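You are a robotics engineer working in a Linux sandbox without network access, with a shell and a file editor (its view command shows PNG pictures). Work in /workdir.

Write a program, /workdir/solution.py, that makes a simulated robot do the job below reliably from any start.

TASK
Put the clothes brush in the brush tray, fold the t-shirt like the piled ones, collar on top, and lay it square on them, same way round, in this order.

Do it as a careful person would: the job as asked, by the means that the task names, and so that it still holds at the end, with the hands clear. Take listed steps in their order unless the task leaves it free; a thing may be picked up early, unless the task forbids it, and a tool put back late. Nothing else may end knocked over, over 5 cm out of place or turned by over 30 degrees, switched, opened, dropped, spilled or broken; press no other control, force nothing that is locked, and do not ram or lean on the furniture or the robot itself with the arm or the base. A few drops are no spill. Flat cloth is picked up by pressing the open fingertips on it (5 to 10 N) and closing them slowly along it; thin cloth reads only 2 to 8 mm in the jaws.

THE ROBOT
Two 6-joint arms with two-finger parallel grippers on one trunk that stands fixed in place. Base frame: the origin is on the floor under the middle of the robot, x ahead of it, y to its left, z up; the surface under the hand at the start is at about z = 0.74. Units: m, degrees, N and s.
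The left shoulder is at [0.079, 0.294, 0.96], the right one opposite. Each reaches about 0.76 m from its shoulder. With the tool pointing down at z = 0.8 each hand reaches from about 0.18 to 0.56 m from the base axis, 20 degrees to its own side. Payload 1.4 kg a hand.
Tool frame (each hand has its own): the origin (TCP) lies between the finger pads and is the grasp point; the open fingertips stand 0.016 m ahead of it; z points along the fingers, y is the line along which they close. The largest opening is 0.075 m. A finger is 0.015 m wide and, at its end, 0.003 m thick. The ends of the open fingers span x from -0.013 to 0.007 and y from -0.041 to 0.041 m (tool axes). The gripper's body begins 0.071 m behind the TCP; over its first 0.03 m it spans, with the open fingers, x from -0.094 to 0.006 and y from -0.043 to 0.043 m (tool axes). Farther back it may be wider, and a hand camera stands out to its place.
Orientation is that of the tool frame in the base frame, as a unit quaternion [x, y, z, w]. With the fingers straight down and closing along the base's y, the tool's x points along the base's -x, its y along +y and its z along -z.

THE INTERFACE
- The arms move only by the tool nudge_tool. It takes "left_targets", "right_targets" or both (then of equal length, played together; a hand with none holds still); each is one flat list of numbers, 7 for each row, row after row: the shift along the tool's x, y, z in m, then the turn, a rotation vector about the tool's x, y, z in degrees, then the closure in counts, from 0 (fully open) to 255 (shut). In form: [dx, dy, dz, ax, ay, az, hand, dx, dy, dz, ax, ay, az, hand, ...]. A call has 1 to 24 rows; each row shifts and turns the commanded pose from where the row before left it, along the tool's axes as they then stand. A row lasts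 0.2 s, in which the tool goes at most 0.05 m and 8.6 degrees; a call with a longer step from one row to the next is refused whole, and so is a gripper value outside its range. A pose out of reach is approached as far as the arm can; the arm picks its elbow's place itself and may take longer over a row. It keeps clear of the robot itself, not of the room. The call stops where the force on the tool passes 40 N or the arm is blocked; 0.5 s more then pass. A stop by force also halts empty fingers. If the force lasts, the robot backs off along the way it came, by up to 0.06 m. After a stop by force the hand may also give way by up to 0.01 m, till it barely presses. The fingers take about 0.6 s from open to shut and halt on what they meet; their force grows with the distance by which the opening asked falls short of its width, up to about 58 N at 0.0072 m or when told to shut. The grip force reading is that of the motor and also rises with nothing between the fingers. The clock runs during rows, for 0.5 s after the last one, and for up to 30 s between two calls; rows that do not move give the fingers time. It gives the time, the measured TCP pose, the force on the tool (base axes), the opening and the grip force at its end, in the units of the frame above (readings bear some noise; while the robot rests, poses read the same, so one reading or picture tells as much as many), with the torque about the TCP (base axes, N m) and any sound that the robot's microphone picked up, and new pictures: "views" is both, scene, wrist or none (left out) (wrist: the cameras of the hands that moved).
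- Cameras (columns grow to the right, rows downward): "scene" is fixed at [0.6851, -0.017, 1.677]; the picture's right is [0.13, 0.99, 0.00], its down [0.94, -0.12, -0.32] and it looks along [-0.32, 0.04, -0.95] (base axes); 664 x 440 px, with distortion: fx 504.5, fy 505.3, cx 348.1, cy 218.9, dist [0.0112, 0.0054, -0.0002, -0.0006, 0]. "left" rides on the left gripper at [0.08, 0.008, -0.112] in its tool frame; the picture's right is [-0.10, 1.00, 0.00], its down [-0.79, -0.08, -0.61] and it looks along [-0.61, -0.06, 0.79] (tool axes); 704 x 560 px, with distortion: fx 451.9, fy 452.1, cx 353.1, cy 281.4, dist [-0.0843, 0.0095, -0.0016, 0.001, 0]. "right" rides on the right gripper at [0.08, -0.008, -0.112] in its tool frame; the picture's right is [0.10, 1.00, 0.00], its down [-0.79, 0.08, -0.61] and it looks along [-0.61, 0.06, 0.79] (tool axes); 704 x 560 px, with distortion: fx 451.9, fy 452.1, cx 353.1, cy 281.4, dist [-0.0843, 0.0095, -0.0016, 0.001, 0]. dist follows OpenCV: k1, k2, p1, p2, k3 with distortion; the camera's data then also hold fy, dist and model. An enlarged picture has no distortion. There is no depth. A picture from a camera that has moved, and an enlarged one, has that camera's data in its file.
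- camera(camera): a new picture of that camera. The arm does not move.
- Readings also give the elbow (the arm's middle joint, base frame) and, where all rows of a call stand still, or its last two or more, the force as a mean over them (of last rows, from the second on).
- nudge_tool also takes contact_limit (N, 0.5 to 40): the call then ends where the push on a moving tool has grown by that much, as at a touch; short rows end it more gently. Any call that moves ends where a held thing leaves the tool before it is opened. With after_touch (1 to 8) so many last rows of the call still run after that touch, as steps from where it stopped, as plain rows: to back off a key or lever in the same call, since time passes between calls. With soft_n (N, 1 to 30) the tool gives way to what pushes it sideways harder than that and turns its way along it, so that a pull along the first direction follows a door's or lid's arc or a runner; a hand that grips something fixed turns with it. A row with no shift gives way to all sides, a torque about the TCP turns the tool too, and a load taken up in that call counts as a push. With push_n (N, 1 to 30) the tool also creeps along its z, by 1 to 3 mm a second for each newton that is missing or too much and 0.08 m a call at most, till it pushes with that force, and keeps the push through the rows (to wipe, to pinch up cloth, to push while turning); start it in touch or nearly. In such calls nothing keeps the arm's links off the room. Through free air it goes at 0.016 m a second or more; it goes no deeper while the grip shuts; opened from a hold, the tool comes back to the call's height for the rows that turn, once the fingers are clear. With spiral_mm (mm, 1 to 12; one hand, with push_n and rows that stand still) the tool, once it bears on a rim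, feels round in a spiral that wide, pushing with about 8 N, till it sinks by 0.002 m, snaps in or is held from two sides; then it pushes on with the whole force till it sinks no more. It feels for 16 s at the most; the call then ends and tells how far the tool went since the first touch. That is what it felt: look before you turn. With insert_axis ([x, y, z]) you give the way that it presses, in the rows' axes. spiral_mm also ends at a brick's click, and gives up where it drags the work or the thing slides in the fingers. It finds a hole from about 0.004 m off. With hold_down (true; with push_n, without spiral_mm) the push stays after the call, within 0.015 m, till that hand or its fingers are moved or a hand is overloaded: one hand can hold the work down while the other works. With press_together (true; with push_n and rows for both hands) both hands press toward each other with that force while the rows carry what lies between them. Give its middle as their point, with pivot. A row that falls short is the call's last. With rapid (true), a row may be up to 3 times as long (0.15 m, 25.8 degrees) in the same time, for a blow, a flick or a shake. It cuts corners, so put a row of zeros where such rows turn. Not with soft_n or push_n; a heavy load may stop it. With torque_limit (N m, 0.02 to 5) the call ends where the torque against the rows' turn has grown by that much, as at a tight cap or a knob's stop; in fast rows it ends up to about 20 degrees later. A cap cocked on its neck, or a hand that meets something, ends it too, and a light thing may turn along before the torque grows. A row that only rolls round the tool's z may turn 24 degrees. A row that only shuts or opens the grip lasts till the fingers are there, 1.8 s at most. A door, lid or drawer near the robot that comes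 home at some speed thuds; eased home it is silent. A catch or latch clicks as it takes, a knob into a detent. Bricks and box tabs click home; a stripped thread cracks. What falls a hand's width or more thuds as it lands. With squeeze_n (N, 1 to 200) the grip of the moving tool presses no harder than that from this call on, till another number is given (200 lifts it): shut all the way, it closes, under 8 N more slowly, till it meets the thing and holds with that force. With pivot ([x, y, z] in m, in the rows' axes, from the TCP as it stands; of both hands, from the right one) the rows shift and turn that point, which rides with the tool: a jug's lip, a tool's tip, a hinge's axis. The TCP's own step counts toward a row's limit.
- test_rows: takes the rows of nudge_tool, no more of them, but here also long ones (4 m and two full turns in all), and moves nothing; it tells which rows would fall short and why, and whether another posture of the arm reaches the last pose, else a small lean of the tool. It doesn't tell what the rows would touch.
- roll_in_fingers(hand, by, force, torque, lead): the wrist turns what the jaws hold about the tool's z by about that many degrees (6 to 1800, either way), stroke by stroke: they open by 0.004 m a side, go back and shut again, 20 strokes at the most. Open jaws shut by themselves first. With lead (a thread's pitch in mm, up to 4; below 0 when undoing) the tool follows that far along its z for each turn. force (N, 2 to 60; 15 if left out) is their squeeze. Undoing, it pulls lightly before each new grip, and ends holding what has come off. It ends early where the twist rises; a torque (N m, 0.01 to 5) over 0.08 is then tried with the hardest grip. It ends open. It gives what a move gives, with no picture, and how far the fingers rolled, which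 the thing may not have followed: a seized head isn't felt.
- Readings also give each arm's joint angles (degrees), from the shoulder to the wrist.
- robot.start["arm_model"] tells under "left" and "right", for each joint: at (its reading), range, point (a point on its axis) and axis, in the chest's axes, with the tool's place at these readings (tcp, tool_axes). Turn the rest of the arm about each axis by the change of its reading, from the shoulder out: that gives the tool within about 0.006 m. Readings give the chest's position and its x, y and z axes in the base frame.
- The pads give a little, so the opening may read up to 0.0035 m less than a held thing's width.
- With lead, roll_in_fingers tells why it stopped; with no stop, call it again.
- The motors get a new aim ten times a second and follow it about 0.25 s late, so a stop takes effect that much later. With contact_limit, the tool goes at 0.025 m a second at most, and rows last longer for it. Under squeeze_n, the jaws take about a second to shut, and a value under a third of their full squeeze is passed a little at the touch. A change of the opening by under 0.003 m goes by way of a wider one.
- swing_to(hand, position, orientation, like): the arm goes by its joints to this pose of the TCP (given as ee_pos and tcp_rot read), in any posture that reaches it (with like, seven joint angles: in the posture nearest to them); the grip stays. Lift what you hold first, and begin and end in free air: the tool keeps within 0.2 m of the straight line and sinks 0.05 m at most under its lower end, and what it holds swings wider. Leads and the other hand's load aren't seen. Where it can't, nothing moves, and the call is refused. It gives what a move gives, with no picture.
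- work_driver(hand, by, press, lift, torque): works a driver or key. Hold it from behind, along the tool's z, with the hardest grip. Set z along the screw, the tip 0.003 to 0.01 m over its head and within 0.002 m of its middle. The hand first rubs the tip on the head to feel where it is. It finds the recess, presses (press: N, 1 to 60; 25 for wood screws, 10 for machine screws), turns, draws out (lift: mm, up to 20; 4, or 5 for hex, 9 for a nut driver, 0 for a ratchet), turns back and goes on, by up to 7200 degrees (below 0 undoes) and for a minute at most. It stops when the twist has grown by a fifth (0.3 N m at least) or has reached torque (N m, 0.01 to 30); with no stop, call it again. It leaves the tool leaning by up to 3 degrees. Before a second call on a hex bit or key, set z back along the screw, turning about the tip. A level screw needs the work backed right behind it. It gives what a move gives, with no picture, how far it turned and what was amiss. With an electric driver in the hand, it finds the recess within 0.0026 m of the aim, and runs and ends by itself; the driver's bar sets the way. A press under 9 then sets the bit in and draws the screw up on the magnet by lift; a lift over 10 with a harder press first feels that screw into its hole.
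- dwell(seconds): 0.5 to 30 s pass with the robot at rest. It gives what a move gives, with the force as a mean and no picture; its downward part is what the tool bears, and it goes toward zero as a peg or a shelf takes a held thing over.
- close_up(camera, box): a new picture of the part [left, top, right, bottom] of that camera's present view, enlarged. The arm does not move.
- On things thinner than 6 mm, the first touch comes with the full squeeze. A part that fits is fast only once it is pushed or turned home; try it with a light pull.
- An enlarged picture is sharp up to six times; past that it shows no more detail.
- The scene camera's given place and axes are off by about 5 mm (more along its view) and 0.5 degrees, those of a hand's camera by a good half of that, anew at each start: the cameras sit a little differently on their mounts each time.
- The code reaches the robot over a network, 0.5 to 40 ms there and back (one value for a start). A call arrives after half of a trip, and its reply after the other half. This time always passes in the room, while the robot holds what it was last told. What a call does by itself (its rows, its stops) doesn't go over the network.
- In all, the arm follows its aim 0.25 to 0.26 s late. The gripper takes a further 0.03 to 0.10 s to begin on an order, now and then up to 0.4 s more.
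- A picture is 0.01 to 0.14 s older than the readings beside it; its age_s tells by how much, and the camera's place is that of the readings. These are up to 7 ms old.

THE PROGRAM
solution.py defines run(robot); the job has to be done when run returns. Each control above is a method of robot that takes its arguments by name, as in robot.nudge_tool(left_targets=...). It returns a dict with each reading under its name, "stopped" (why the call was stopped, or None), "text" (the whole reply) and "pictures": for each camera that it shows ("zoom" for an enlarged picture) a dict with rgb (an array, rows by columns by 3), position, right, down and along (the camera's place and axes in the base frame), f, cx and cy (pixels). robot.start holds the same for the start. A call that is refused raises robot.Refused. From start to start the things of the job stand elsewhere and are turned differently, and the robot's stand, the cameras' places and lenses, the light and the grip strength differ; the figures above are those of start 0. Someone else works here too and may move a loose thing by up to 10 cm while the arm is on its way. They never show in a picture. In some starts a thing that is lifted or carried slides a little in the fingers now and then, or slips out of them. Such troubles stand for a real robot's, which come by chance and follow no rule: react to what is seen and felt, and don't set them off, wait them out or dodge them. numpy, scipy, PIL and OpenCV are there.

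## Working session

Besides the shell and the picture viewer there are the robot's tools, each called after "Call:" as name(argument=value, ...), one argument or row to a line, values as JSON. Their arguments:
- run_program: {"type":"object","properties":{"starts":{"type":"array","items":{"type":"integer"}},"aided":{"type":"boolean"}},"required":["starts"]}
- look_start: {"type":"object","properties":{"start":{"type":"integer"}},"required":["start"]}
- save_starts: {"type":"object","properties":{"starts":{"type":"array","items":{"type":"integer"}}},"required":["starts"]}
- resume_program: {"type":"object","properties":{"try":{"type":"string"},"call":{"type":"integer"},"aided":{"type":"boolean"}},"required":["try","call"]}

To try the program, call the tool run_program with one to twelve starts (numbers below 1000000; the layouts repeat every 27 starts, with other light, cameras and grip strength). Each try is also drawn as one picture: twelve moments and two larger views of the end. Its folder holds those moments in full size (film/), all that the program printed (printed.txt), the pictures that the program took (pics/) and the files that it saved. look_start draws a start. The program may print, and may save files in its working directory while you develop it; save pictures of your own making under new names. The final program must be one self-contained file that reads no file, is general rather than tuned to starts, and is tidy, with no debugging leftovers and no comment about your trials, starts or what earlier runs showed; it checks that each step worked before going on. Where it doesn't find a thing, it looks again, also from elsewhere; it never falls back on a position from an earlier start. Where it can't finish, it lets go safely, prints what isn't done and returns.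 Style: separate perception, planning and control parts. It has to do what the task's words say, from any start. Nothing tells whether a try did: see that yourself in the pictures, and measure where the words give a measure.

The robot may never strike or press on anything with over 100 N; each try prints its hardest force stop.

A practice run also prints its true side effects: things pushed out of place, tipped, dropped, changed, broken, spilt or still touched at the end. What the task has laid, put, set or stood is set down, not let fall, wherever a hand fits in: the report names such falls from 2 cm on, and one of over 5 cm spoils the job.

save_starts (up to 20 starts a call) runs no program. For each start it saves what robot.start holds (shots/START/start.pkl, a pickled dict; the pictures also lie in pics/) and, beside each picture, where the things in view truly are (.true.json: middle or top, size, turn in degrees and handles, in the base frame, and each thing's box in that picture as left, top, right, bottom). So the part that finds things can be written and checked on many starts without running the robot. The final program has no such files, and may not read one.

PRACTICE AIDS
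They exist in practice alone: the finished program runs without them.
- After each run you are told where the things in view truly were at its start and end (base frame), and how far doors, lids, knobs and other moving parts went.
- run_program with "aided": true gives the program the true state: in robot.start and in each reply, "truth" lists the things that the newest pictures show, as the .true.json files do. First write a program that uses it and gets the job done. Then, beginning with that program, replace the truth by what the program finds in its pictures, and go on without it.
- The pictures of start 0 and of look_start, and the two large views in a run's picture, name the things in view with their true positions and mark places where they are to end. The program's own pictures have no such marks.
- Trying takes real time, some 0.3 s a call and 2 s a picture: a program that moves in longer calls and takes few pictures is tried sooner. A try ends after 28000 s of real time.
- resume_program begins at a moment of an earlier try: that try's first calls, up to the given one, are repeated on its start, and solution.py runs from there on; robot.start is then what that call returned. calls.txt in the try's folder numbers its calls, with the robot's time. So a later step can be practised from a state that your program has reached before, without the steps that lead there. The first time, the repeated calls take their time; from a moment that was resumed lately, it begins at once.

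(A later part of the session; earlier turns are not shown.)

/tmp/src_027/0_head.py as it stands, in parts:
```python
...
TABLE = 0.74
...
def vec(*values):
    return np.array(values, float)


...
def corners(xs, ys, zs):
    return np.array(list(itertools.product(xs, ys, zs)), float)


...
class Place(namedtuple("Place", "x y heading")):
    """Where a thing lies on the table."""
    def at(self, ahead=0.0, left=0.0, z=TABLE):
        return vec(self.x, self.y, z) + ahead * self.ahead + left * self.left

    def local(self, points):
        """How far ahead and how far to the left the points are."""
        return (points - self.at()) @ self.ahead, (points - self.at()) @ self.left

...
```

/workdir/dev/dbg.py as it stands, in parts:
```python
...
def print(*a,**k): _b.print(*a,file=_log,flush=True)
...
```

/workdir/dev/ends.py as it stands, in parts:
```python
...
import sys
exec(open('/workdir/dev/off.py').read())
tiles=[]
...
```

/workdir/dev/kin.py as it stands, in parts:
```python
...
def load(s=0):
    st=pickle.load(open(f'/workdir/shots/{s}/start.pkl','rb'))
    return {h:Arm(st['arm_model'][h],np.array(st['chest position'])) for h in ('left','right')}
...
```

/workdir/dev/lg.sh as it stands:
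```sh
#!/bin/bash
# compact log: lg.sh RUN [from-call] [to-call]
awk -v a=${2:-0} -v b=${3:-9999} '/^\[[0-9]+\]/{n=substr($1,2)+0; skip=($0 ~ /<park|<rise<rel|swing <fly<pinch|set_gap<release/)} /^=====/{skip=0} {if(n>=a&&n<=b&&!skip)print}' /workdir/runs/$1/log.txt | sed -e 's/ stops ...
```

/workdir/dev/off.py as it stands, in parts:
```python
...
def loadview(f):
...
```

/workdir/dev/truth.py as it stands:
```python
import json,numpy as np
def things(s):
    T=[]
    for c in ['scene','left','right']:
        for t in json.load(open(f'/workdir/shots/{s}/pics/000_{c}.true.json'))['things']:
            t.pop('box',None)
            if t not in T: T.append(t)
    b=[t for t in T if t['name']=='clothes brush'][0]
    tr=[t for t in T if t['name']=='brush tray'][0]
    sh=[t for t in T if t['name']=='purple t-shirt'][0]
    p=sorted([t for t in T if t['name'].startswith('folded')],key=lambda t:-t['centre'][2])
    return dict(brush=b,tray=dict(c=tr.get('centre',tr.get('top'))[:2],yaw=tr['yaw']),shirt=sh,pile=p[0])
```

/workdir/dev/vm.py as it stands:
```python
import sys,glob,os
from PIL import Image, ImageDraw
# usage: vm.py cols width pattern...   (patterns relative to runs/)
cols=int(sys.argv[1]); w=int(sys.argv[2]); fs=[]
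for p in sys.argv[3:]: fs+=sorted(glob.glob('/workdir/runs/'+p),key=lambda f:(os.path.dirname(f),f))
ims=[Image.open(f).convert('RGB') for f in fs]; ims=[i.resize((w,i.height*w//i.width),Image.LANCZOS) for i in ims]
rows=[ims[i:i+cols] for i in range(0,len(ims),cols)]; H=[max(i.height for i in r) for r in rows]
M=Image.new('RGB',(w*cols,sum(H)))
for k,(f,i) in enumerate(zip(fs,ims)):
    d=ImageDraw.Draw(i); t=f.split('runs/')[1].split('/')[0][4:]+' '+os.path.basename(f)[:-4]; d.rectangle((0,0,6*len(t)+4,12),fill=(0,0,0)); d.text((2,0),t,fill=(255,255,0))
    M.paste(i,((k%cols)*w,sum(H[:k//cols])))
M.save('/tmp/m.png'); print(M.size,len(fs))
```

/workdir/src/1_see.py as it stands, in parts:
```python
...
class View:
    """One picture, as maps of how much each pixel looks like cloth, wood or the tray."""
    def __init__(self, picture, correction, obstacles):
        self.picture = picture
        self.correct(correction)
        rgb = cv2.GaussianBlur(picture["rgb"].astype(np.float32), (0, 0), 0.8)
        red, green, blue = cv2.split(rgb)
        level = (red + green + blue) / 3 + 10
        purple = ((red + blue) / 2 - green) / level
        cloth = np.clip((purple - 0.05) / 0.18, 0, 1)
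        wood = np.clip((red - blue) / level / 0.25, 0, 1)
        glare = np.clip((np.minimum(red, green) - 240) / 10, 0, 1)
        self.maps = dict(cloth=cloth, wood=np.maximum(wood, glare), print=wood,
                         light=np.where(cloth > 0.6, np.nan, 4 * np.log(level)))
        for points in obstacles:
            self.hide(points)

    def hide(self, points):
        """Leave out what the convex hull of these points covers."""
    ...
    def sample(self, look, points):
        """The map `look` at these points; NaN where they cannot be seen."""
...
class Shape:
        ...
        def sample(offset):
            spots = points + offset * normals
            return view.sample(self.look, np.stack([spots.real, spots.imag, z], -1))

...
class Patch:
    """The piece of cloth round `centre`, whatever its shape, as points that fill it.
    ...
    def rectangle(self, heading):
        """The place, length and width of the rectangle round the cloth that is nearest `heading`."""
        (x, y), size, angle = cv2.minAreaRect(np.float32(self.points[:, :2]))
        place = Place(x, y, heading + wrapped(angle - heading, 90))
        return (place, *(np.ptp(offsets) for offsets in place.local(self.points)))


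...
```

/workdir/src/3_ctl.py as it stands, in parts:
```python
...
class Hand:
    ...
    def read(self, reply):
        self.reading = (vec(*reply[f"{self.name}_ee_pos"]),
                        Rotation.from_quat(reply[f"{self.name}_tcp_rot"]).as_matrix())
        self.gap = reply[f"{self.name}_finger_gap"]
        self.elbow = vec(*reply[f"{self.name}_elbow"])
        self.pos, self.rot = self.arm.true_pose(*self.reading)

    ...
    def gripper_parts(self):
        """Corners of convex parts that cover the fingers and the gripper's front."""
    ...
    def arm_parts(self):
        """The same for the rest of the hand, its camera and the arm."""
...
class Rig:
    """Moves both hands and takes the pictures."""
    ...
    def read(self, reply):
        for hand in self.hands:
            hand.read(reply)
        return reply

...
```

```bash
cd /workdir; python3 dev/vm.py 3 600 '029_start18/v075*.jpg' '029_start18/v084*.jpg' '029_start18/v094*.jpg' '029_start18/v101*.jpg' '029_start18/v112*.jpg' '029_start18/v123*.jpg'; dev/lg.sh 029_start18 76 130 | grep -v "^fit\|^patch\|approach" | cut -c1-200; grep calibrate\ \\[ runs/029_start18/log.txt
```

```text
(1800, 794) 6
[76] swing <fly<slide<tuck_sides t=89.1  
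l [0.589 0.249 0.883] e[-3 -3  1] a1 F[-6 -1  0] gap 0.0282
[77] nudge <slide<tuck_sides<fold_shirt t=90.3  
l [0.587 0.252 0.798] e[-5  0  1] a1 F[1 0 2] gap 0.0601
l [0.593 0.251 0.78 ] e[-3  0  1] a1 F[-7  0  1] gap 0.0601
l [0.594 0.252 0.77 ] e[-1 -1  3] a1 F[ 0 -1  1] gap 0.0601
[80] nudge <press<slide<tuck_sides t=93.6  
l [0.595 0.251 0.76 ] e[ 0 -1 -8] a0 F[-3  0  6] gap 0.0601
[81] nudge <press<slide<tuck_sides t=95.3  
l [0.661 0.25  0.761] e[ 9 -1  1] a3 F[-6  0  4] gap 0.0601
[84] cam scene <observe<measure_strip<tuck_sides
TRUE purple t-shirt {m: [0.533, 0.24, 0.746], c: [[0.751, 0.33, 0.746], [0.278, 0.353, 0.753], [0.276, 0.131, 0.754], [0.75, 0.141, 0.749]], 'top_z': 0.765, 'neck': [0.757, 0.234, 0.742]}
measure_strip (0.273 0.256 -0.6) L [105, 105, 103, 98, 99, 94, 89] R [101, 86, 73, 99, 101, 97, 108]
===== fold_hem [] after call 84
[87] nudge <pinch<fold_hem<fold_shirt t=102.4  
l [0.271 0.347 0.796] e[-9 -1  1] a2 F[0 1 1] gap 0.0384
r [0.273 0.17  0.796] e[-4 -4  1] a2 F[0 0 2] gap 0.038
[88] cam left <sharpen<pinch<fold_hem
sharpen left edge [0.277 0.342 0.74 ] moved 4 mm, hold [-94.  23.   9.]
[89] cam right <sharpen<pinch<fold_hem
sharpen right edge [0.268 0.181 0.74 ] moved -2 mm, hold [93. 23. -9.]
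l [0.288 0.348 0.775] e[-3  0  0] a1 F[-2  0  1] gap 0.0384
r [0.276 0.175 0.775] e[-2 -3  0] a1 F[-3 -5  1] gap 0.038
l [0.284 0.348 0.764] e[-3  0  1] a1 F[ 0 -2  2] gap 0.0384
r [0.276 0.177 0.766] e[-1  0  3] a1 F[1 0 3] gap 0.038
[92] nudge <press<pinch<fold_hem t=107.2  
l [0.297 0.348 0.756] e[-1  0 -7] a1 F[-4  0  9] gap 0.003
r [0.29  0.183 0.764] e[2 6 0] a2 F[-4 -5  7] gap 0.0033
[93] nudge <carry_edge<fold_hem<fold_shirt t=109.5  
l [0.26  0.345 1.039] e[ 3 -3 -1] a2 F[ 0  0 -2] gap 0.003
r [0.258 0.18  1.031] e[ 4  4 -9] a1 F[2 4 1] gap 0.0033
[94] cam scene <fold_hem<fold_shirt
TRUE purple t-shirt {m: [0.361, 0.25, 0.823], c: [[0.54, 0.336, 0.746], [0.252, 0.35, 1.029], [0.243, 0.146, 1.011], [0.528, 0.148, 0.749]], 'top_z': 1.044, 'neck': [0.54, 0.24, 0.742]}
[95] nudge <carry_edge<fold_hem<fold_shirt t=112.9  
l [0.544 0.339 0.795] e[3 2 0] a1 F[-8 -2  0] gap 0.003
r [0.539 0.17  0.789] e[-1 -3 -6] a1 F[-8 -6  2] gap 0.0033
[101] cam scene <observe<measure_packet<fold_hem
TRUE purple t-shirt {m: [0.447, 0.249, 0.753], c: [[0.35, 0.357, 0.754], [0.352, 0.145, 0.753], [0.562, 0.144, 0.776], [0.583, 0.332, 0.764]], 'top_z': 0.787, 'neck': [0.565, 0.25, 0.742]}
rectangle (0.457 0.255 -1.1) 0.248 x 0.217
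===== stack_shirt [] after call 101
[102] cam scene <locate<stack_shirt
[103] swing <fly<slide<spin_packet t=125.3  
l [0.457 0.255 0.886] e[ 0 -1  1] a3 F[-5  0 -1] gap 0.0286
[104] nudge <slide<spin_packet<stack_shirt t=126.5  
l [0.452 0.254 0.803] e[-5 -1  3] a1 F[-1  0  2] gap 0.0598
l [0.46  0.255 0.783] e[-2 -1  2] a1 F[-3  0  1] gap 0.0598
l [0.458 0.256 0.772] e[-1 -1  3] a0 F[-1  0  2] gap 0.0598
[107] nudge <press<slide<spin_packet t=129.8  
l [0.458 0.255 0.763] e[ 0 -1 -7] a0 F[ 0 -1  3] gap 0.0598
[108] nudge <press<slide<spin_packet t=135.1  
l [0.37  0.115 0.761] e[-1  9 -1] a3 F[ 4 -2  7] gap 0.0598
[109] nudge <press<slide<spin_packet t=136.8  
l [0.349 0.075 0.761] e[ 3 12 -1] a4 F[4 0 8] gap 0.0598
[112] cam scene <observe<measure_packet<spin_packet
TRUE purple t-shirt {m: [0.362, 0.076, 0.752], c: [[0.263, 0.198, 0.774], [0.213, 0.016, 0.758], [0.446, -0.045, 0.753], [0.471, 0.165, 0.751]], 'top_z': 0.786, 'neck': [0.246, 0.09, 0.742]}
rectangle (0.341 0.085 167.5) 0.230 x 0.228
===== lay_packet [] after call 112
[113] cam scene <observe<measure_packet<lay_packet
rectangle (0.342 0.083 167.2) 0.230 x 0.228
[116] nudge <pinch<lay_packet<stack_shirt t=144.0  
l [0.44  0.154 0.814] e[-5 -1  5] a1 F[-1  0  3] gap 0.0451
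r [ 0.4   -0.024  0.81 ] e[-6 -5  1] a2 F[-1 -1  1] gap 0.0452
[117] cam left <sharpen<pinch<lay_packet
sharpen left edge [0.474 0.142 0.74 ] moved -24 mm, hold [-98.  22. -13.]
[118] cam right <sharpen<pinch<lay_packet
sharpen right edge [ 0.414 -0.014  0.74 ] moved 0 mm, hold [72. 22. 13.]
l [0.473 0.149 0.775] e[ 0 -2  2] a1 F[-7  2  1] gap 0.0451
r [ 0.409 -0.017  0.777] e[-2 -2  1] a1 F[-5 -2  1] gap 0.0452
l [0.468 0.15  0.766] e[-1 -1  2] a1 F[0 0 2] gap 0.0451
r [ 0.408 -0.017  0.768] e[0 0 4] a1 F[ 0 -1  7] gap 0.0451
[121] nudge <press<pinch<lay_packet t=149.4  
l [0.451 0.151 0.76 ] e[-2 -4 -4] a1 F[ 5 -2 10] gap 0.008
r [ 0.398 -0.01   0.764] e[6 4 0] a2 F[5 0 7] gap 0.0062
[122] nudge <carry_edge<lay_packet<stack_shirt t=151.9  
l [0.433 0.163 1.045] e[ 1  1 -7] a1 F[ 2 -1 -1] gap 0.0076
r [ 0.394 -0.012  1.05 ] e[ 2  3 -2] a1 F[-5 -4 -4] gap 0.0039
[123] cam scene <lay_packet<stack_shirt
TRUE purple t-shirt {m: [0.419, 0.075, 0.934], c: [[0.428, 0.196, 0.834], [0.345, -0.036, 0.854], [0.428, -0.019, 0.904], [0.459, 0.167, 0.881]], 'top_z': 1.056, 'neck': [0.471, 0.121, 0.809]}
[124] nudge <carry_edge<lay_packet<stack_shirt t=154.1  
l [ 0.447 -0.131  1.054] e[-6  5 -8] a2 F[-6  3 -3] gap 0.0075
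r [ 0.446 -0.318  1.058] e[ 0 -1 -4] a2 F[-4  2 -3] gap 0.0039
[125] nudge <carry_edge<lay_packet<stack_shirt t=156.8  
l [ 0.25  -0.122  0.832] e[-2  6 -7] a2 F[ 4 -4  0] gap 0.0075
r [ 0.24  -0.307  0.835] e[-5  2 -3] a2 F[2 0 0] gap 0.0039
[130] cam scene <stack_shirt
TRUE purple t-shirt {m: [0.336, -0.21, 0.814], c: [[0.458, -0.119, 0.794], [0.23, -0.111, 0.826], [0.238, -0.319, 0.82], [0.449, -0.316, 0.805]], 'top_z': 0.837, 'neck': [0.463, -0.156, 0.79]}
overhang [0.004 0.    0.022 0.01 ]
      calibrate [ 0.01   0.04  -0.109  0.001  0.    -0.002  2.973 -0.353  1.867  0.    -0.003 -0.001 -0.188  0.091  0.048 -0.     0.002 -0.014]
```

View /tmp/m.png

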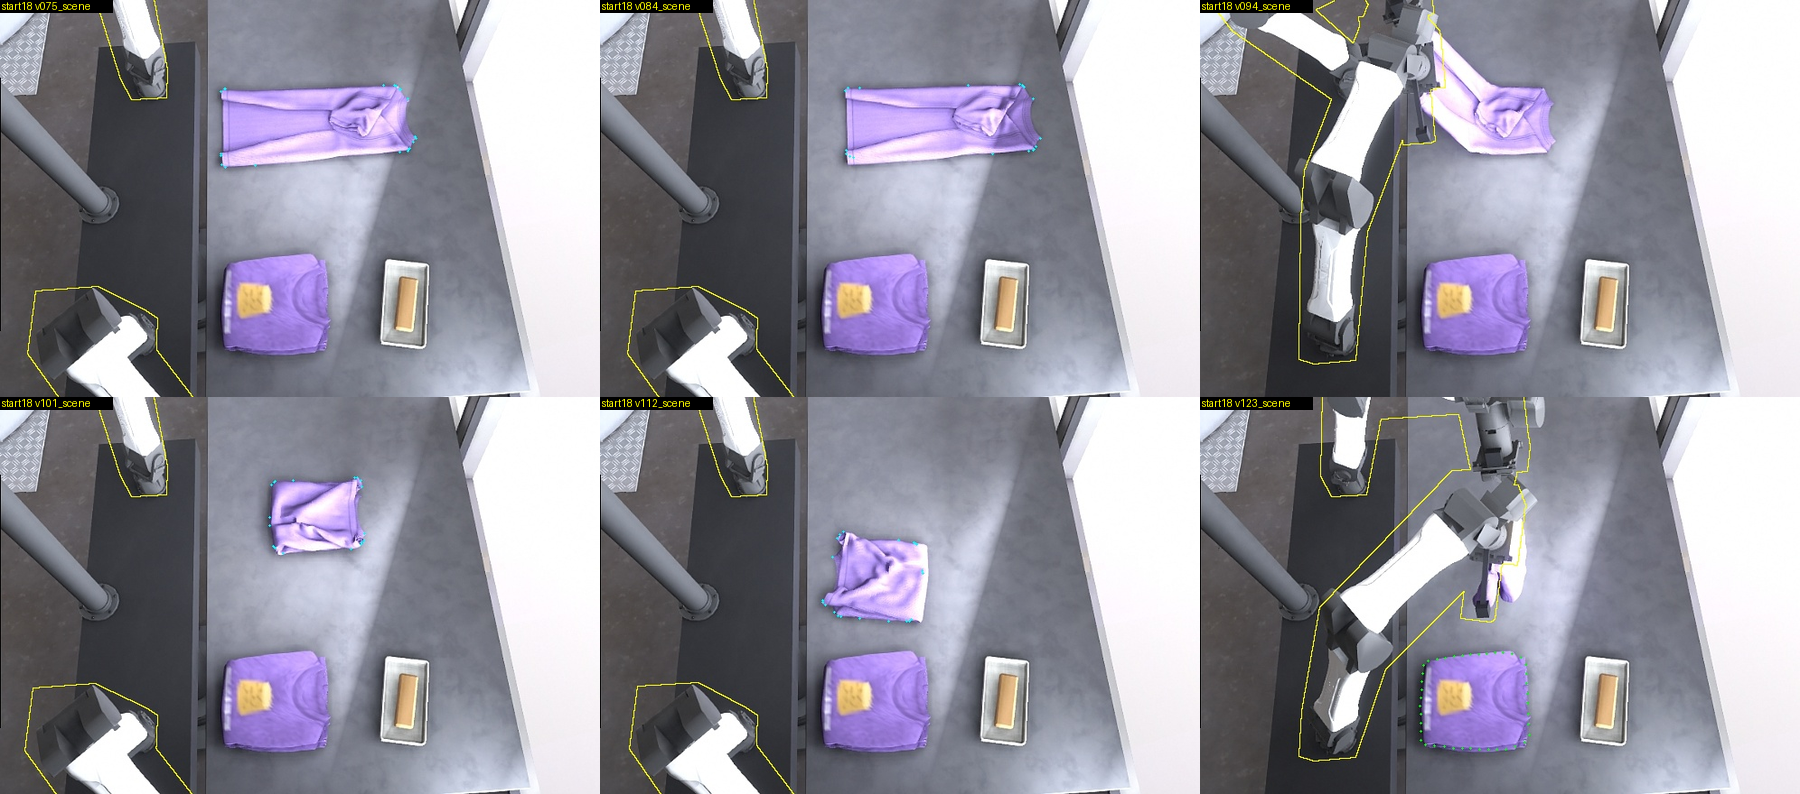

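```bash
cd /workdir; cat > /tmp/q.py <<'E'
exec(open('/workdir/dev/off.py').read())
rows=[]
for f in ('v084_scene','v112_scene','v118_right','v117_left','v089_right'):
    v=loadview('/workdir/runs/029_start18/'+f+'.pkl'); rgb=v.picture['rgb']
    if 'scene' in f:
        rgb=rgb[60:280,220:500]; m=v.maps['cloth'][60:280,220:500]
    else: m=v.maps['cloth']
    m=np.repeat(np.nan_to_num(m*255,nan=90)[...,None],3,2).astype('u1')
    rows.append(np.vstack([cv2.resize(a,(380,300)) for a in (rgb,m)]))
cv2.imwrite('/tmp/m.png',np.hstack(rows)[...,::-1])
v=loadview('/workdir/runs/029_start18/v112_scene.pkl')
print(v.picture['rgb'][200,345:372].tolist())
print(v.picture['rgb'][235,345:372].tolist())
v=loadview('/workdir/runs/029_start18/v118_right.pkl')
print(v.picture['rgb'][200,100:600:20].tolist())
E
python3 /tmp/q.py
```

```text
[[240, 207, 255], [234, 201, 253], [231, 199, 255], [225, 193, 255], [215, 182, 253], [207, 174, 252], [204, 171, 252], [206, 174, 253], [214, 181, 253], [222, 189, 250], [239, 208, 255], [241, 215, 248], [252, 235, 254], [255, 255, 255], [255, 253, 255], [255, 254, 255], [254, 255, 255], [255, 255, 255], [176, 177, 194], [175, 175, 198], [181, 182, 205], [182, 183, 206], [186, 188, 210], [190, 192, 213], [191, 193, 214], [194, 197, 218], [195, 198, 219]]
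[[255, 232, 255], [254, 236, 254], [255, 243, 255], [255, 252, 255], [255, 248, 254], [255, 249, 254], [255, 253, 255], [255, 254, 255], [249, 248, 249], [255, 255, 255], [255, 255, 255], [255, 255, 255], [255, 254, 255], [207, 201, 227], [163, 159, 188], [171, 172, 197], [175, 177, 199], [175, 178, 199], [177, 180, 200], [178, 181, 201], [182, 185, 205], [185, 188, 208], [186, 189, 208], [187, 189, 209], [185, 187, 208], [188, 191, 211], [189, 192, 212]]
[[181, 178, 196], [175, 173, 191], [168, 166, 183], [169, 165, 183], [162, 158, 175], [250, 224, 241], [246, 217, 242], [239, 206, 245], [224, 190, 244], [205, 171, 240], [206, 170, 244], [177, 145, 230], [147, 118, 197], [143, 114, 193], [160, 130, 213], [167, 134, 220], [170, 138, 224], [163, 132, 216], [150, 121, 202], [124, 98, 170], [150, 122, 201], [161, 131, 217], [165, 134, 221], [177, 145, 231], [175, 144, 229]]
```

View /tmp/m.png

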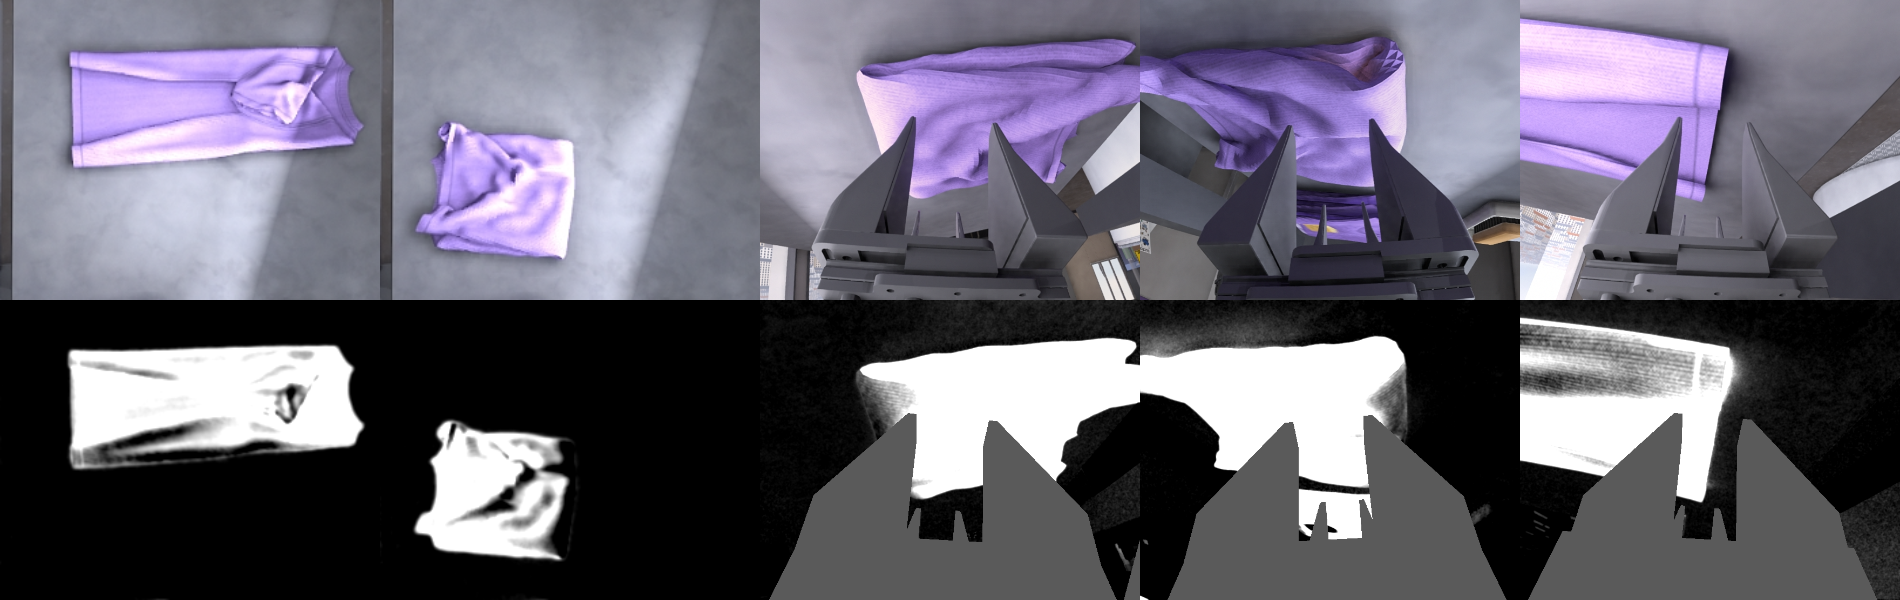

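Call:
save_starts(
  starts=[40,41,42,43,44,45,46,47,48,49,50,51,52,53,54,55,56,57,58,59],
)

```text
shots/40: start.pkl, pics/000_scene.true.json, pics/000_right.true.json, pics/000_left.true.json
shots/41: start.pkl, pics/000_scene.true.json, pics/000_right.true.json, pics/000_left.true.json
shots/42: start.pkl, pics/000_scene.true.json, pics/000_right.true.json, pics/000_left.true.json
shots/43: start.pkl, pics/000_scene.true.json, pics/000_right.true.json, pics/000_left.true.json
shots/44: start.pkl, pics/000_scene.true.json, pics/000_right.true.json, pics/000_left.true.json
shots/45: start.pkl, pics/000_scene.true.json, pics/000_right.true.json, pics/000_left.true.json
shots/46: start.pkl, pics/000_scene.true.json, pics/000_right.true.json, pics/000_left.true.json
shots/47: start.pkl, pics/000_scene.true.json, pics/000_right.true.json, pics/000_left.true.json
shots/48: start.pkl, pics/000_scene.true.json, pics/000_right.true.json, pics/000_left.true.json
shots/49: start.pkl, pics/000_scene.true.json, pics/000_right.true.json, pics/000_left.true.json
shots/50: start.pkl, pics/000_scene.true.json, pics/000_right.true.json, pics/000_left.true.json
shots/51: start.pkl, pics/000_scene.true.json, pics/000_right.true.json, pics/000_left.true.json
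shots/52: start.pkl, pics/000_scene.true.json, pics/000_right.true.json, pics/000_left.true.json
shots/53: start.pkl, pics/000_scene.true.json, pics/000_right.true.json, pics/000_left.true.json
shots/54: start.pkl, pics/000_scene.true.json, pics/000_right.true.json, pics/000_left.true.json
shots/55: start.pkl, pics/000_scene.true.json, pics/000_right.true.json, pics/000_left.true.json
shots/56: start.pkl, pics/000_scene.true.json, pics/000_right.true.json, pics/000_left.true.json
shots/57: start.pkl, pics/000_scene.true.json, pics/000_right.true.json, pics/000_left.true.json
shots/58: start.pkl, pics/000_scene.true.json, pics/000_right.true.json, pics/000_left.true.json
shots/59: start.pkl, pics/000_scene.true.json, pics/000_right.true.json, pics/000_left.true.json
```

Call:
save_starts(
  starts=[60,61,62,63,64,65,66,67,68,69,70,71,72,73,74,75,76,77,78,79],
)

```text
shots/60: start.pkl, pics/000_scene.true.json, pics/000_right.true.json, pics/000_left.true.json
shots/61: start.pkl, pics/000_scene.true.json, pics/000_right.true.json, pics/000_left.true.json
shots/62: start.pkl, pics/000_scene.true.json, pics/000_right.true.json, pics/000_left.true.json
shots/63: start.pkl, pics/000_scene.true.json, pics/000_right.true.json, pics/000_left.true.json
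shots/64: start.pkl, pics/000_scene.true.json, pics/000_right.true.json, pics/000_left.true.json
shots/65: start.pkl, pics/000_scene.true.json, pics/000_right.true.json, pics/000_left.true.json
shots/66: start.pkl, pics/000_scene.true.json, pics/000_right.true.json, pics/000_left.true.json
shots/67: start.pkl, pics/000_scene.true.json, pics/000_right.true.json, pics/000_left.true.json
shots/68: start.pkl, pics/000_scene.true.json, pics/000_right.true.json, pics/000_left.true.json
shots/69: start.pkl, pics/000_scene.true.json, pics/000_right.true.json, pics/000_left.true.json
shots/70: start.pkl, pics/000_scene.true.json, pics/000_right.true.json, pics/000_left.true.json
shots/71: start.pkl, pics/000_scene.true.json, pics/000_right.true.json, pics/000_left.true.json
shots/72: start.pkl, pics/000_scene.true.json, pics/000_right.true.json, pics/000_left.true.json
shots/73: start.pkl, pics/000_scene.true.json, pics/000_right.true.json, pics/000_left.true.json
shots/74: start.pkl, pics/000_scene.true.json, pics/000_right.true.json, pics/000_left.true.json
shots/75: start.pkl, pics/000_scene.true.json, pics/000_right.true.json, pics/000_left.true.json
shots/76: start.pkl, pics/000_scene.true.json, pics/000_right.true.json, pics/000_left.true.json
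shots/77: start.pkl, pics/000_scene.true.json, pics/000_right.true.json, pics/000_left.true.json
shots/78: start.pkl, pics/000_scene.true.json, pics/000_right.true.json, pics/000_left.true.json
shots/79: start.pkl, pics/000_scene.true.json, pics/000_right.true.json, pics/000_left.true.json
```

```bash
cd /workdir; cat > /tmp/q.py <<'E'
exec(open('/workdir/dev/off.py').read())
g=np.stack(np.meshgrid(np.arange(0.2,0.78,0.004),np.arange(-0.4,0.58,0.004),[TABLE]),-1).reshape(-1,3)
res=[]
for s in range(80):
    if not os.path.exists(f'/workdir/shots/{s}'): continue
    st=pickle.load(open(f'/workdir/shots/{s}/start.pkl','rb'))
    class R: start=st
    rig=Rig(R); t=things(s%27); oc=np.array(t['shirt']['own_corners']); sh=Place(*(oc[0]+oc[1])[:2]/2,0); row=[s]
    for cam in('scene','left','right'):
        obs=[p for h in rig.hands for p in h.gripper_parts()+([] if h.name==cam else h.arm_parts())]
        v=View(st['pictures'][cam],np.eye(4),obs); hid=np.isnan(v.maps['cloth'])
        rgb=cv2.GaussianBlur(v.picture['rgb'].astype('f4'),(0,0),0.8); r,gr,b=cv2.split(rgb); lv=(r+gr+b)/3+10
        v.maps['red']=np.where(hid,np.nan,r); v.maps['pur']=np.where(hid,np.nan,((r+b)/2-gr)/lv)
        a,l=sh.local(g); inside=(a>0.04)&(a<0.42)&(abs(l)<0.14)
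        cr,cp=v.sample('red',g[inside]),v.sample('pur',g[inside])
        m=0.035
        for p,(L,W,z) in ((Place(*t['tray']['c'],t['tray']['yaw']),(0.095,0.05,0.77)),(Place(*t['pile']['centre'][:2],0),(0.12,0.11,0.81))):
            v.hide(np.array([p.at(x,y,zz) for x,y,zz in corners((-L-m,L+m),(-W-m,W+m),(0.74,z))]))
        out=~((a>-m)&(a<0.5+m)&(abs(l)<0.29+m))
        tr,tp=v.sample('red',g[out]),v.sample('pur',g[out])
        f=lambda x,q: np.nanpercentile(x,q) if np.isfinite(x).sum()>200 else np.nan
        row+=[f(tr,99.5),f(tp,50),f(tp,99),f(cr,50),f(cp,50)]
    res.append(row)
res=np.array(res); np.set_printoptions(precision=2)
for k,cam in enumerate(('scene','left','right')):
    x=res[:,1+5*k:6+5*k]; print(cam,'n',np.isfinite(x[:,0]).sum()); print(np.nanpercentile(x,[0,10,50,90,100],axis=0))
    o=np.argsort(-np.nan_to_num(x[:,0]))[:8]; print([(int(res[i,0]),int(x[i,0])) for i in o])
    o=np.argsort(-np.nan_to_num(x[:,2]))[:5]; print([(int(res[i,0]),round(x[i,2],2)) for i in o])
    o=np.argsort(np.nan_to_num(x[:,4],nan=9))[:5]; print([(int(res[i,0]),round(x[i,4],2)) for i in o])
E
python3 /tmp/q.py 2>&1 | grep -v Warn
```

```text
scene n 80
[[100.54  -0.01   0.01  99.57   0.22]
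 [115.43   0.01   0.02 116.78   0.29]
 [134.6    0.03   0.04 142.06   0.31]
 [166.67   0.05   0.06 173.25   0.32]
 [198.71   0.06   0.07 211.77   0.35]]
[(18, 198), (19, 193), (14, 183), (71, 179), (33, 173), (61, 173), (73, 171), (70, 168)]
[(78, 0.07), (31, 0.06), (21, 0.06), (33, 0.06), (23, 0.06)]
[(18, 0.22), (51, 0.27), (34, 0.27), (71, 0.28), (9, 0.28)]
left n 77
[[ 84.75  -0.01   0.01 107.07   0.26]
 [101.99   0.01   0.03 124.52   0.28]
 [149.03   0.03   0.05 150.68   0.3 ]
 [202.95   0.05   0.12 177.75   0.33]
 [254.99   0.07   0.32 197.36   0.34]]
[(66, 254), (65, 250), (39, 250), (42, 233), (76, 222), (38, 221), (20, 214), (11, 205)]
[(62, 0.32), (35, 0.31), (66, 0.31), (8, 0.3), (39, 0.28)]
[(19, 0.26), (58, 0.26), (16, 0.26), (70, 0.27), (12, 0.28)]
right n 63
[[ 92.28   0.     0.01 112.61   0.22]
 [123.     0.01   0.03 127.6    0.28]
 [162.09   0.03   0.06 154.09   0.31]
 [249.97   0.05   0.36 176.76   0.33]
 [254.99   0.07   0.38 224.12   0.34]]
[(10, 254), (43, 254), (13, 254), (16, 254), (8, 254), (65, 253), (6, 250), (36, 249)]
[(73, 0.38), (65, 0.37), (2, 0.37), (11, 0.37), (43, 0.37)]
[(70, 0.22), (16, 0.22), (19, 0.23), (58, 0.24), (12, 0.27)]
```

```bash
cd /workdir; python3 - <<'E'
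import cv2,numpy as np
L=[(66,'left'),(65,'left'),(42,'left'),(76,'left'),(38,'left'),(10,'right'),(43,'right'),(70,'right'),(16,'right'),(19,'right')]
t=[]
for s,c in L:
    im=cv2.resize(cv2.imread(f'/workdir/shots/{s}/pics/000_{c}.png'),(330,262)); cv2.putText(im,f'{s}{c}',(4,18),0,0.6,(0,255,255),2); t.append(im)
cv2.imwrite('/tmp/m.png',np.vstack([np.hstack(t[:5]),np.hstack(t[5:])]))
E
```

```text
(no output)
```

View /tmp/m.png

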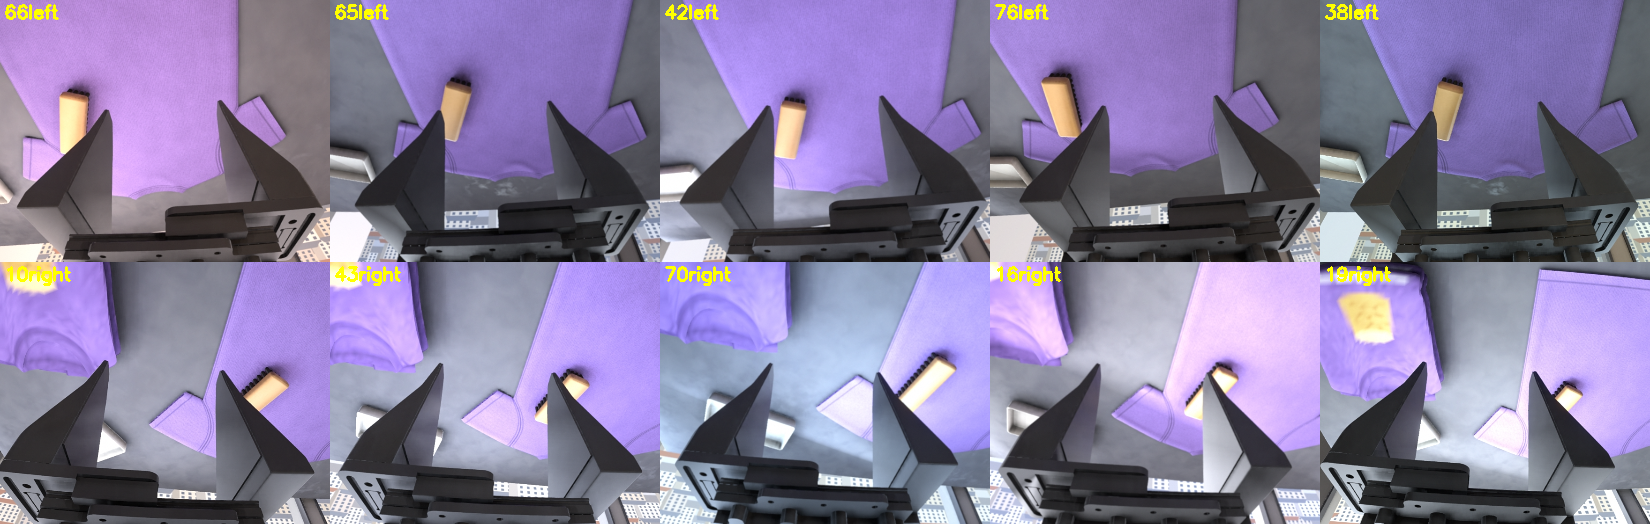

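```bash
cd /workdir; python3 - <<'E'
def sub(f,a,b):
    s=open(f).read(); assert s.count(a)==1,(f,a,s.count(a)); open(f,'w').write(s.replace(a,b))
S='src/1_see.py'
sub(S,'''        purple = ((red + blue) / 2 - green) / level
        cloth = np.clip((purple - 0.05) / 0.18, 0, 1)
''','''        purple = np.clip((((red + blue) / 2 - green) / level - 0.05) / 0.18, 0, 1)
        sunlit = np.clip((red - 205) / 30, 0, 1)    # cloth pales in the sun; the table stays darker
''')
sub(S,'''        self.maps = dict(cloth=cloth, wood=np.maximum(wood, glare), print=wood,
                         light=np.where(cloth > 0.6, np.nan, 4 * np.log(level)))''','''        self.maps = dict(cloth=np.minimum(purple + sunlit, 1), wood=np.maximum(wood, glare),
                         light=np.where(purple > 0.6, np.nan, 4 * np.log(level)))''')
E
grep -n '"print"' src/*.py
cat > /tmp/q.py <<'E'
exec(open('/workdir/dev/off.py').read())
fs=[f for f in glob.glob('/workdir/runs/029_start*/v*.pkl')]
sc=[]
for f in fs:
    d=pickle.load(open(f,'rb')); rgb=d['picture']['rgb'].astype('f4'); r,g,b=cv2.split(rgb); p=((r+b)/2-g)/((r+g+b)/3+10)
    if 'scene' not in f: sc.append((((r>200)&(r<235)&(p<0.08)).mean(),f))
sc.sort(reverse=True); rows=[]
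for _,f in sc[:5]+[(0,'/workdir/runs/029_start18/v118_right.pkl')]:
    v=loadview(f); m=np.repeat(np.nan_to_num(v.maps['cloth']*255,nan=90)[...,None],3,2).astype('u1'); print(f[-28:])
    rows.append(np.vstack([cv2.resize(a,(300,240)) for a in (v.picture['rgb'],m)]))
cv2.imwrite('/tmp/m.png',np.hstack(rows)[...,::-1])
v=loadview('/workdir/runs/029_start18/v112_scene.pkl'); print(Patch([v],vec(.34,.08,.754)).rectangle(180))
E
python3 /tmp/q.py
for s in 4 10 13 17 18 22; do echo "## $s"; dev/lg.sh 029_start$s | awk '/===== lay_packet/{p=1} p' | grep -A2 "<press<pinch\|carry_edge\|cam scene <stack\|cam scene <lay" | grep -v "^--\|^\[\|^fit" | tail -12 | cut -c1-190 | sed 's/ a[0-9] F.*gap//'; done
```

```text
ns/029_start22/v065_left.pkl
s/029_start18/v024_right.pkl
s/029_start18/v036_right.pkl
s/029_start22/v017_right.pkl
s/029_start18/v017_right.pkl
s/029_start18/v118_right.pkl
((0.350 0.084 167.9), 0.24472998180118766, 0.22838671159727314)
## 4
l [0.458 0.162 0.76 ] e[-1  0 -4] 0.0069
r [ 0.425 -0.01   0.76 ] e[ 1  3 -3] 0.0085
l [0.437 0.168 1.061] e[ 5  1 -4] 0.0062
r [ 0.41  -0.009  1.066] e[4 3 0] 0.0082
TRUE purple t-shirt {m: [0.42, 0.074, 0.959], c: [[0.39, 0.178, 0.841], [0.382, -0.029, 0.867], [0.417, -0.024, 1.009], [0.436, 0.183, 1.032]], 'top_z': 1.078, 'neck': [0.438, 0.059, 0.836]}
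l [ 0.495 -0.158  1.068] e[-5  1 -7] 0.0061
r [ 0.502 -0.342  1.072] e[ 0 -2 -4] 0.0081
l [ 0.288 -0.157  0.838] e[-1  4 -3] 0.0062
r [ 0.283 -0.336  0.837] e[-7  6 -4] 0.0082
TRUE purple t-shirt {m: [0.364, -0.241, 0.816], c: [[0.27, -0.131, 0.818], [0.257, -0.338, 0.821], [0.465, -0.357, 0.815], [0.487, -0.142, 0.812]], 'top_z': 0.839, 'neck': [0.484, -0.245, 0.
overhang [0.002 0.    0.009 0.   ]
## 10
l [0.452 0.141 0.762] e[ 1 -3 -1] 0.0077
r [ 0.434 -0.026  0.765] e[4 5 1] 0.0077
l [0.436 0.15  1.059] e[ 2  1 -7] 0.0074
r [ 0.405 -0.025  1.064] e[ 1  4 -3] 0.0073
TRUE purple t-shirt {m: [0.42, 0.066, 0.958], c: [[0.407, 0.187, 0.852], [0.34, 0.024, 0.854], [0.402, -0.045, 1.056], [0.452, 0.153, 0.983]], 'top_z': 1.073, 'neck': [0.434, 0.055, 0.832]}
l [ 0.451 -0.157  1.07 ] e[-6  5 -6] 0.0074
r [ 0.456 -0.339  1.073] e[-1  4 -3] 0.0071
l [ 0.245 -0.157  0.835] e[ 1  5 -6] 0.0074
r [ 0.24  -0.339  0.837] e[-4  4 -4] 0.0071
TRUE purple t-shirt {m: [0.317, -0.246, 0.819], c: [[0.221, -0.145, 0.823], [0.225, -0.352, 0.83], [0.429, -0.357, 0.814], [0.436, -0.154, 0.811]], 'top_z': 0.846, 'neck': [0.436, -0.259, 0.
overhang [0.003 0.007 0.01  0.   ]
## 13
l [0.45  0.152 0.762] e[ 0 -3  0] 0.0078
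r [ 0.438 -0.018  0.764] e[3 4 1] 0.0085
l [0.42  0.157 1.07 ] e[ 1  0 -7] 0.0071
r [ 0.421 -0.022  1.074] e[ 7  2 -2] 0.0079
TRUE purple t-shirt {m: [0.421, 0.068, 0.978], c: [[0.378, 0.154, 0.877], [0.366, -0.009, 0.869], [0.436, -0.026, 1.025], [0.427, 0.173, 1.067]], 'top_z': 1.088, 'neck': [0.437, 0.073, 0.859
l [ 0.441 -0.222  1.083] e[-7  0 -3] 0.007
r [ 0.451 -0.398  1.079] e[-2  6 -7] 0.0076
l [ 0.228 -0.229  0.843] e[ 0 -2  1] 0.007
r [ 0.228 -0.401  0.836] e[-4  8 -7] 0.0076
TRUE purple t-shirt {m: [0.299, -0.316, 0.818], c: [[0.43, -0.226, 0.814], [0.204, -0.219, 0.827], [0.205, -0.421, 0.829], [0.407, -0.42, 0.816]], 'top_z': 0.842, 'neck': [0.416, -0.306, 0.8
overhang [0.    0.027 0.    0.   ]
## 17
l [0.461 0.144 0.76 ] e[ 1 -1 -3] 0.0068
r [ 0.425 -0.039  0.757] e[ 2  4 -5] 0.007
l [0.433 0.154 1.072] e[ 2  1 -9] 0.0067
r [ 0.399 -0.037  1.077] e[ 6  2 -4] 0.0068
TRUE purple t-shirt {m: [0.417, 0.053, 0.975], c: [[0.434, 0.167, 1.049], [0.333, -0.01, 0.866], [0.398, -0.048, 0.888], [0.453, 0.147, 0.966]], 'top_z': 1.093, 'neck': [0.439, 0.042, 0.859]
l [ 0.458 -0.208  1.083] e[-4 -1 -8] 0.0063
r [ 0.451 -0.399  1.083] e[-9  4 -8] 0.0062
l [ 0.238 -0.205  0.835] e[ 1 -1 -9] 0.0063
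r [ 0.228 -0.39   0.837] e[-7 11 -6] 0.0062
TRUE purple t-shirt {m: [0.319, -0.301, 0.813], c: [[0.237, -0.18, 0.809], [0.204, -0.398, 0.819], [0.43, -0.42, 0.794], [0.449, -0.192, 0.809]], 'top_z': 0.834, 'neck': [0.431, -0.314, 0.81
overhang [0.003 0.009 0.014 0.023]
## 18
l [0.451 0.151 0.76 ] e[-2 -4 -4] 0.008
r [ 0.398 -0.01   0.764] e[6 4 0] 0.0062
l [0.433 0.163 1.045] e[ 1  1 -7] 0.0076
r [ 0.394 -0.012  1.05 ] e[ 2  3 -2] 0.0039
TRUE purple t-shirt {m: [0.419, 0.075, 0.934], c: [[0.428, 0.196, 0.834], [0.345, -0.036, 0.854], [0.428, -0.019, 0.904], [0.459, 0.167, 0.881]], 'top_z': 1.056, 'neck': [0.471, 0.121, 0.809
l [ 0.447 -0.131  1.054] e[-6  5 -8] 0.0075
r [ 0.446 -0.318  1.058] e[ 0 -1 -4] 0.0039
l [ 0.25  -0.122  0.832] e[-2  6 -7] 0.0075
r [ 0.24  -0.307  0.835] e[-5  2 -3] 0.0039
TRUE purple t-shirt {m: [0.336, -0.21, 0.814], c: [[0.458, -0.119, 0.794], [0.23, -0.111, 0.826], [0.238, -0.319, 0.82], [0.449, -0.316, 0.805]], 'top_z': 0.837, 'neck': [0.463, -0.156, 0.79
overhang [0.004 0.    0.022 0.01 ]
## 22
l [0.442 0.159 0.766] e[ 1 -4  4] 0.0073
r [ 0.429 -0.015  0.762] e[2 6 0] 0.0089
l [0.418 0.161 1.064] e[ 6 -4 -4] 0.0069
r [ 0.414 -0.021  1.058] e[  2   1 -10] 0.0087
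TRUE purple t-shirt {m: [0.418, 0.067, 0.972], c: [[0.413, 0.175, 1.056], [0.35, -0.003, 0.862], [0.424, -0.034, 0.906], [0.441, 0.158, 0.993]], 'top_z': 1.079, 'neck': [0.447, 0.057, 0.852]
l [ 0.456 -0.116  1.073] e[-2  2 -5] 0.0066
r [ 0.457 -0.303  1.075] e[-3  2 -3] 0.0083
l [ 0.243 -0.118  0.836] e[ 0  2 -5] 0.007
r [ 0.242 -0.303  0.838] e[-3  4 -4] 0.0082
TRUE purple t-shirt {m: [0.3, -0.223, 0.818], c: [[0.402, -0.109, 0.808], [0.213, -0.112, 0.82], [0.206, -0.331, 0.823], [0.396, -0.332, 0.799]], 'top_z': 0.844, 'neck': [0.416, -0.24, 0.804
overhang [0.004 0.021 0.    0.003]
```

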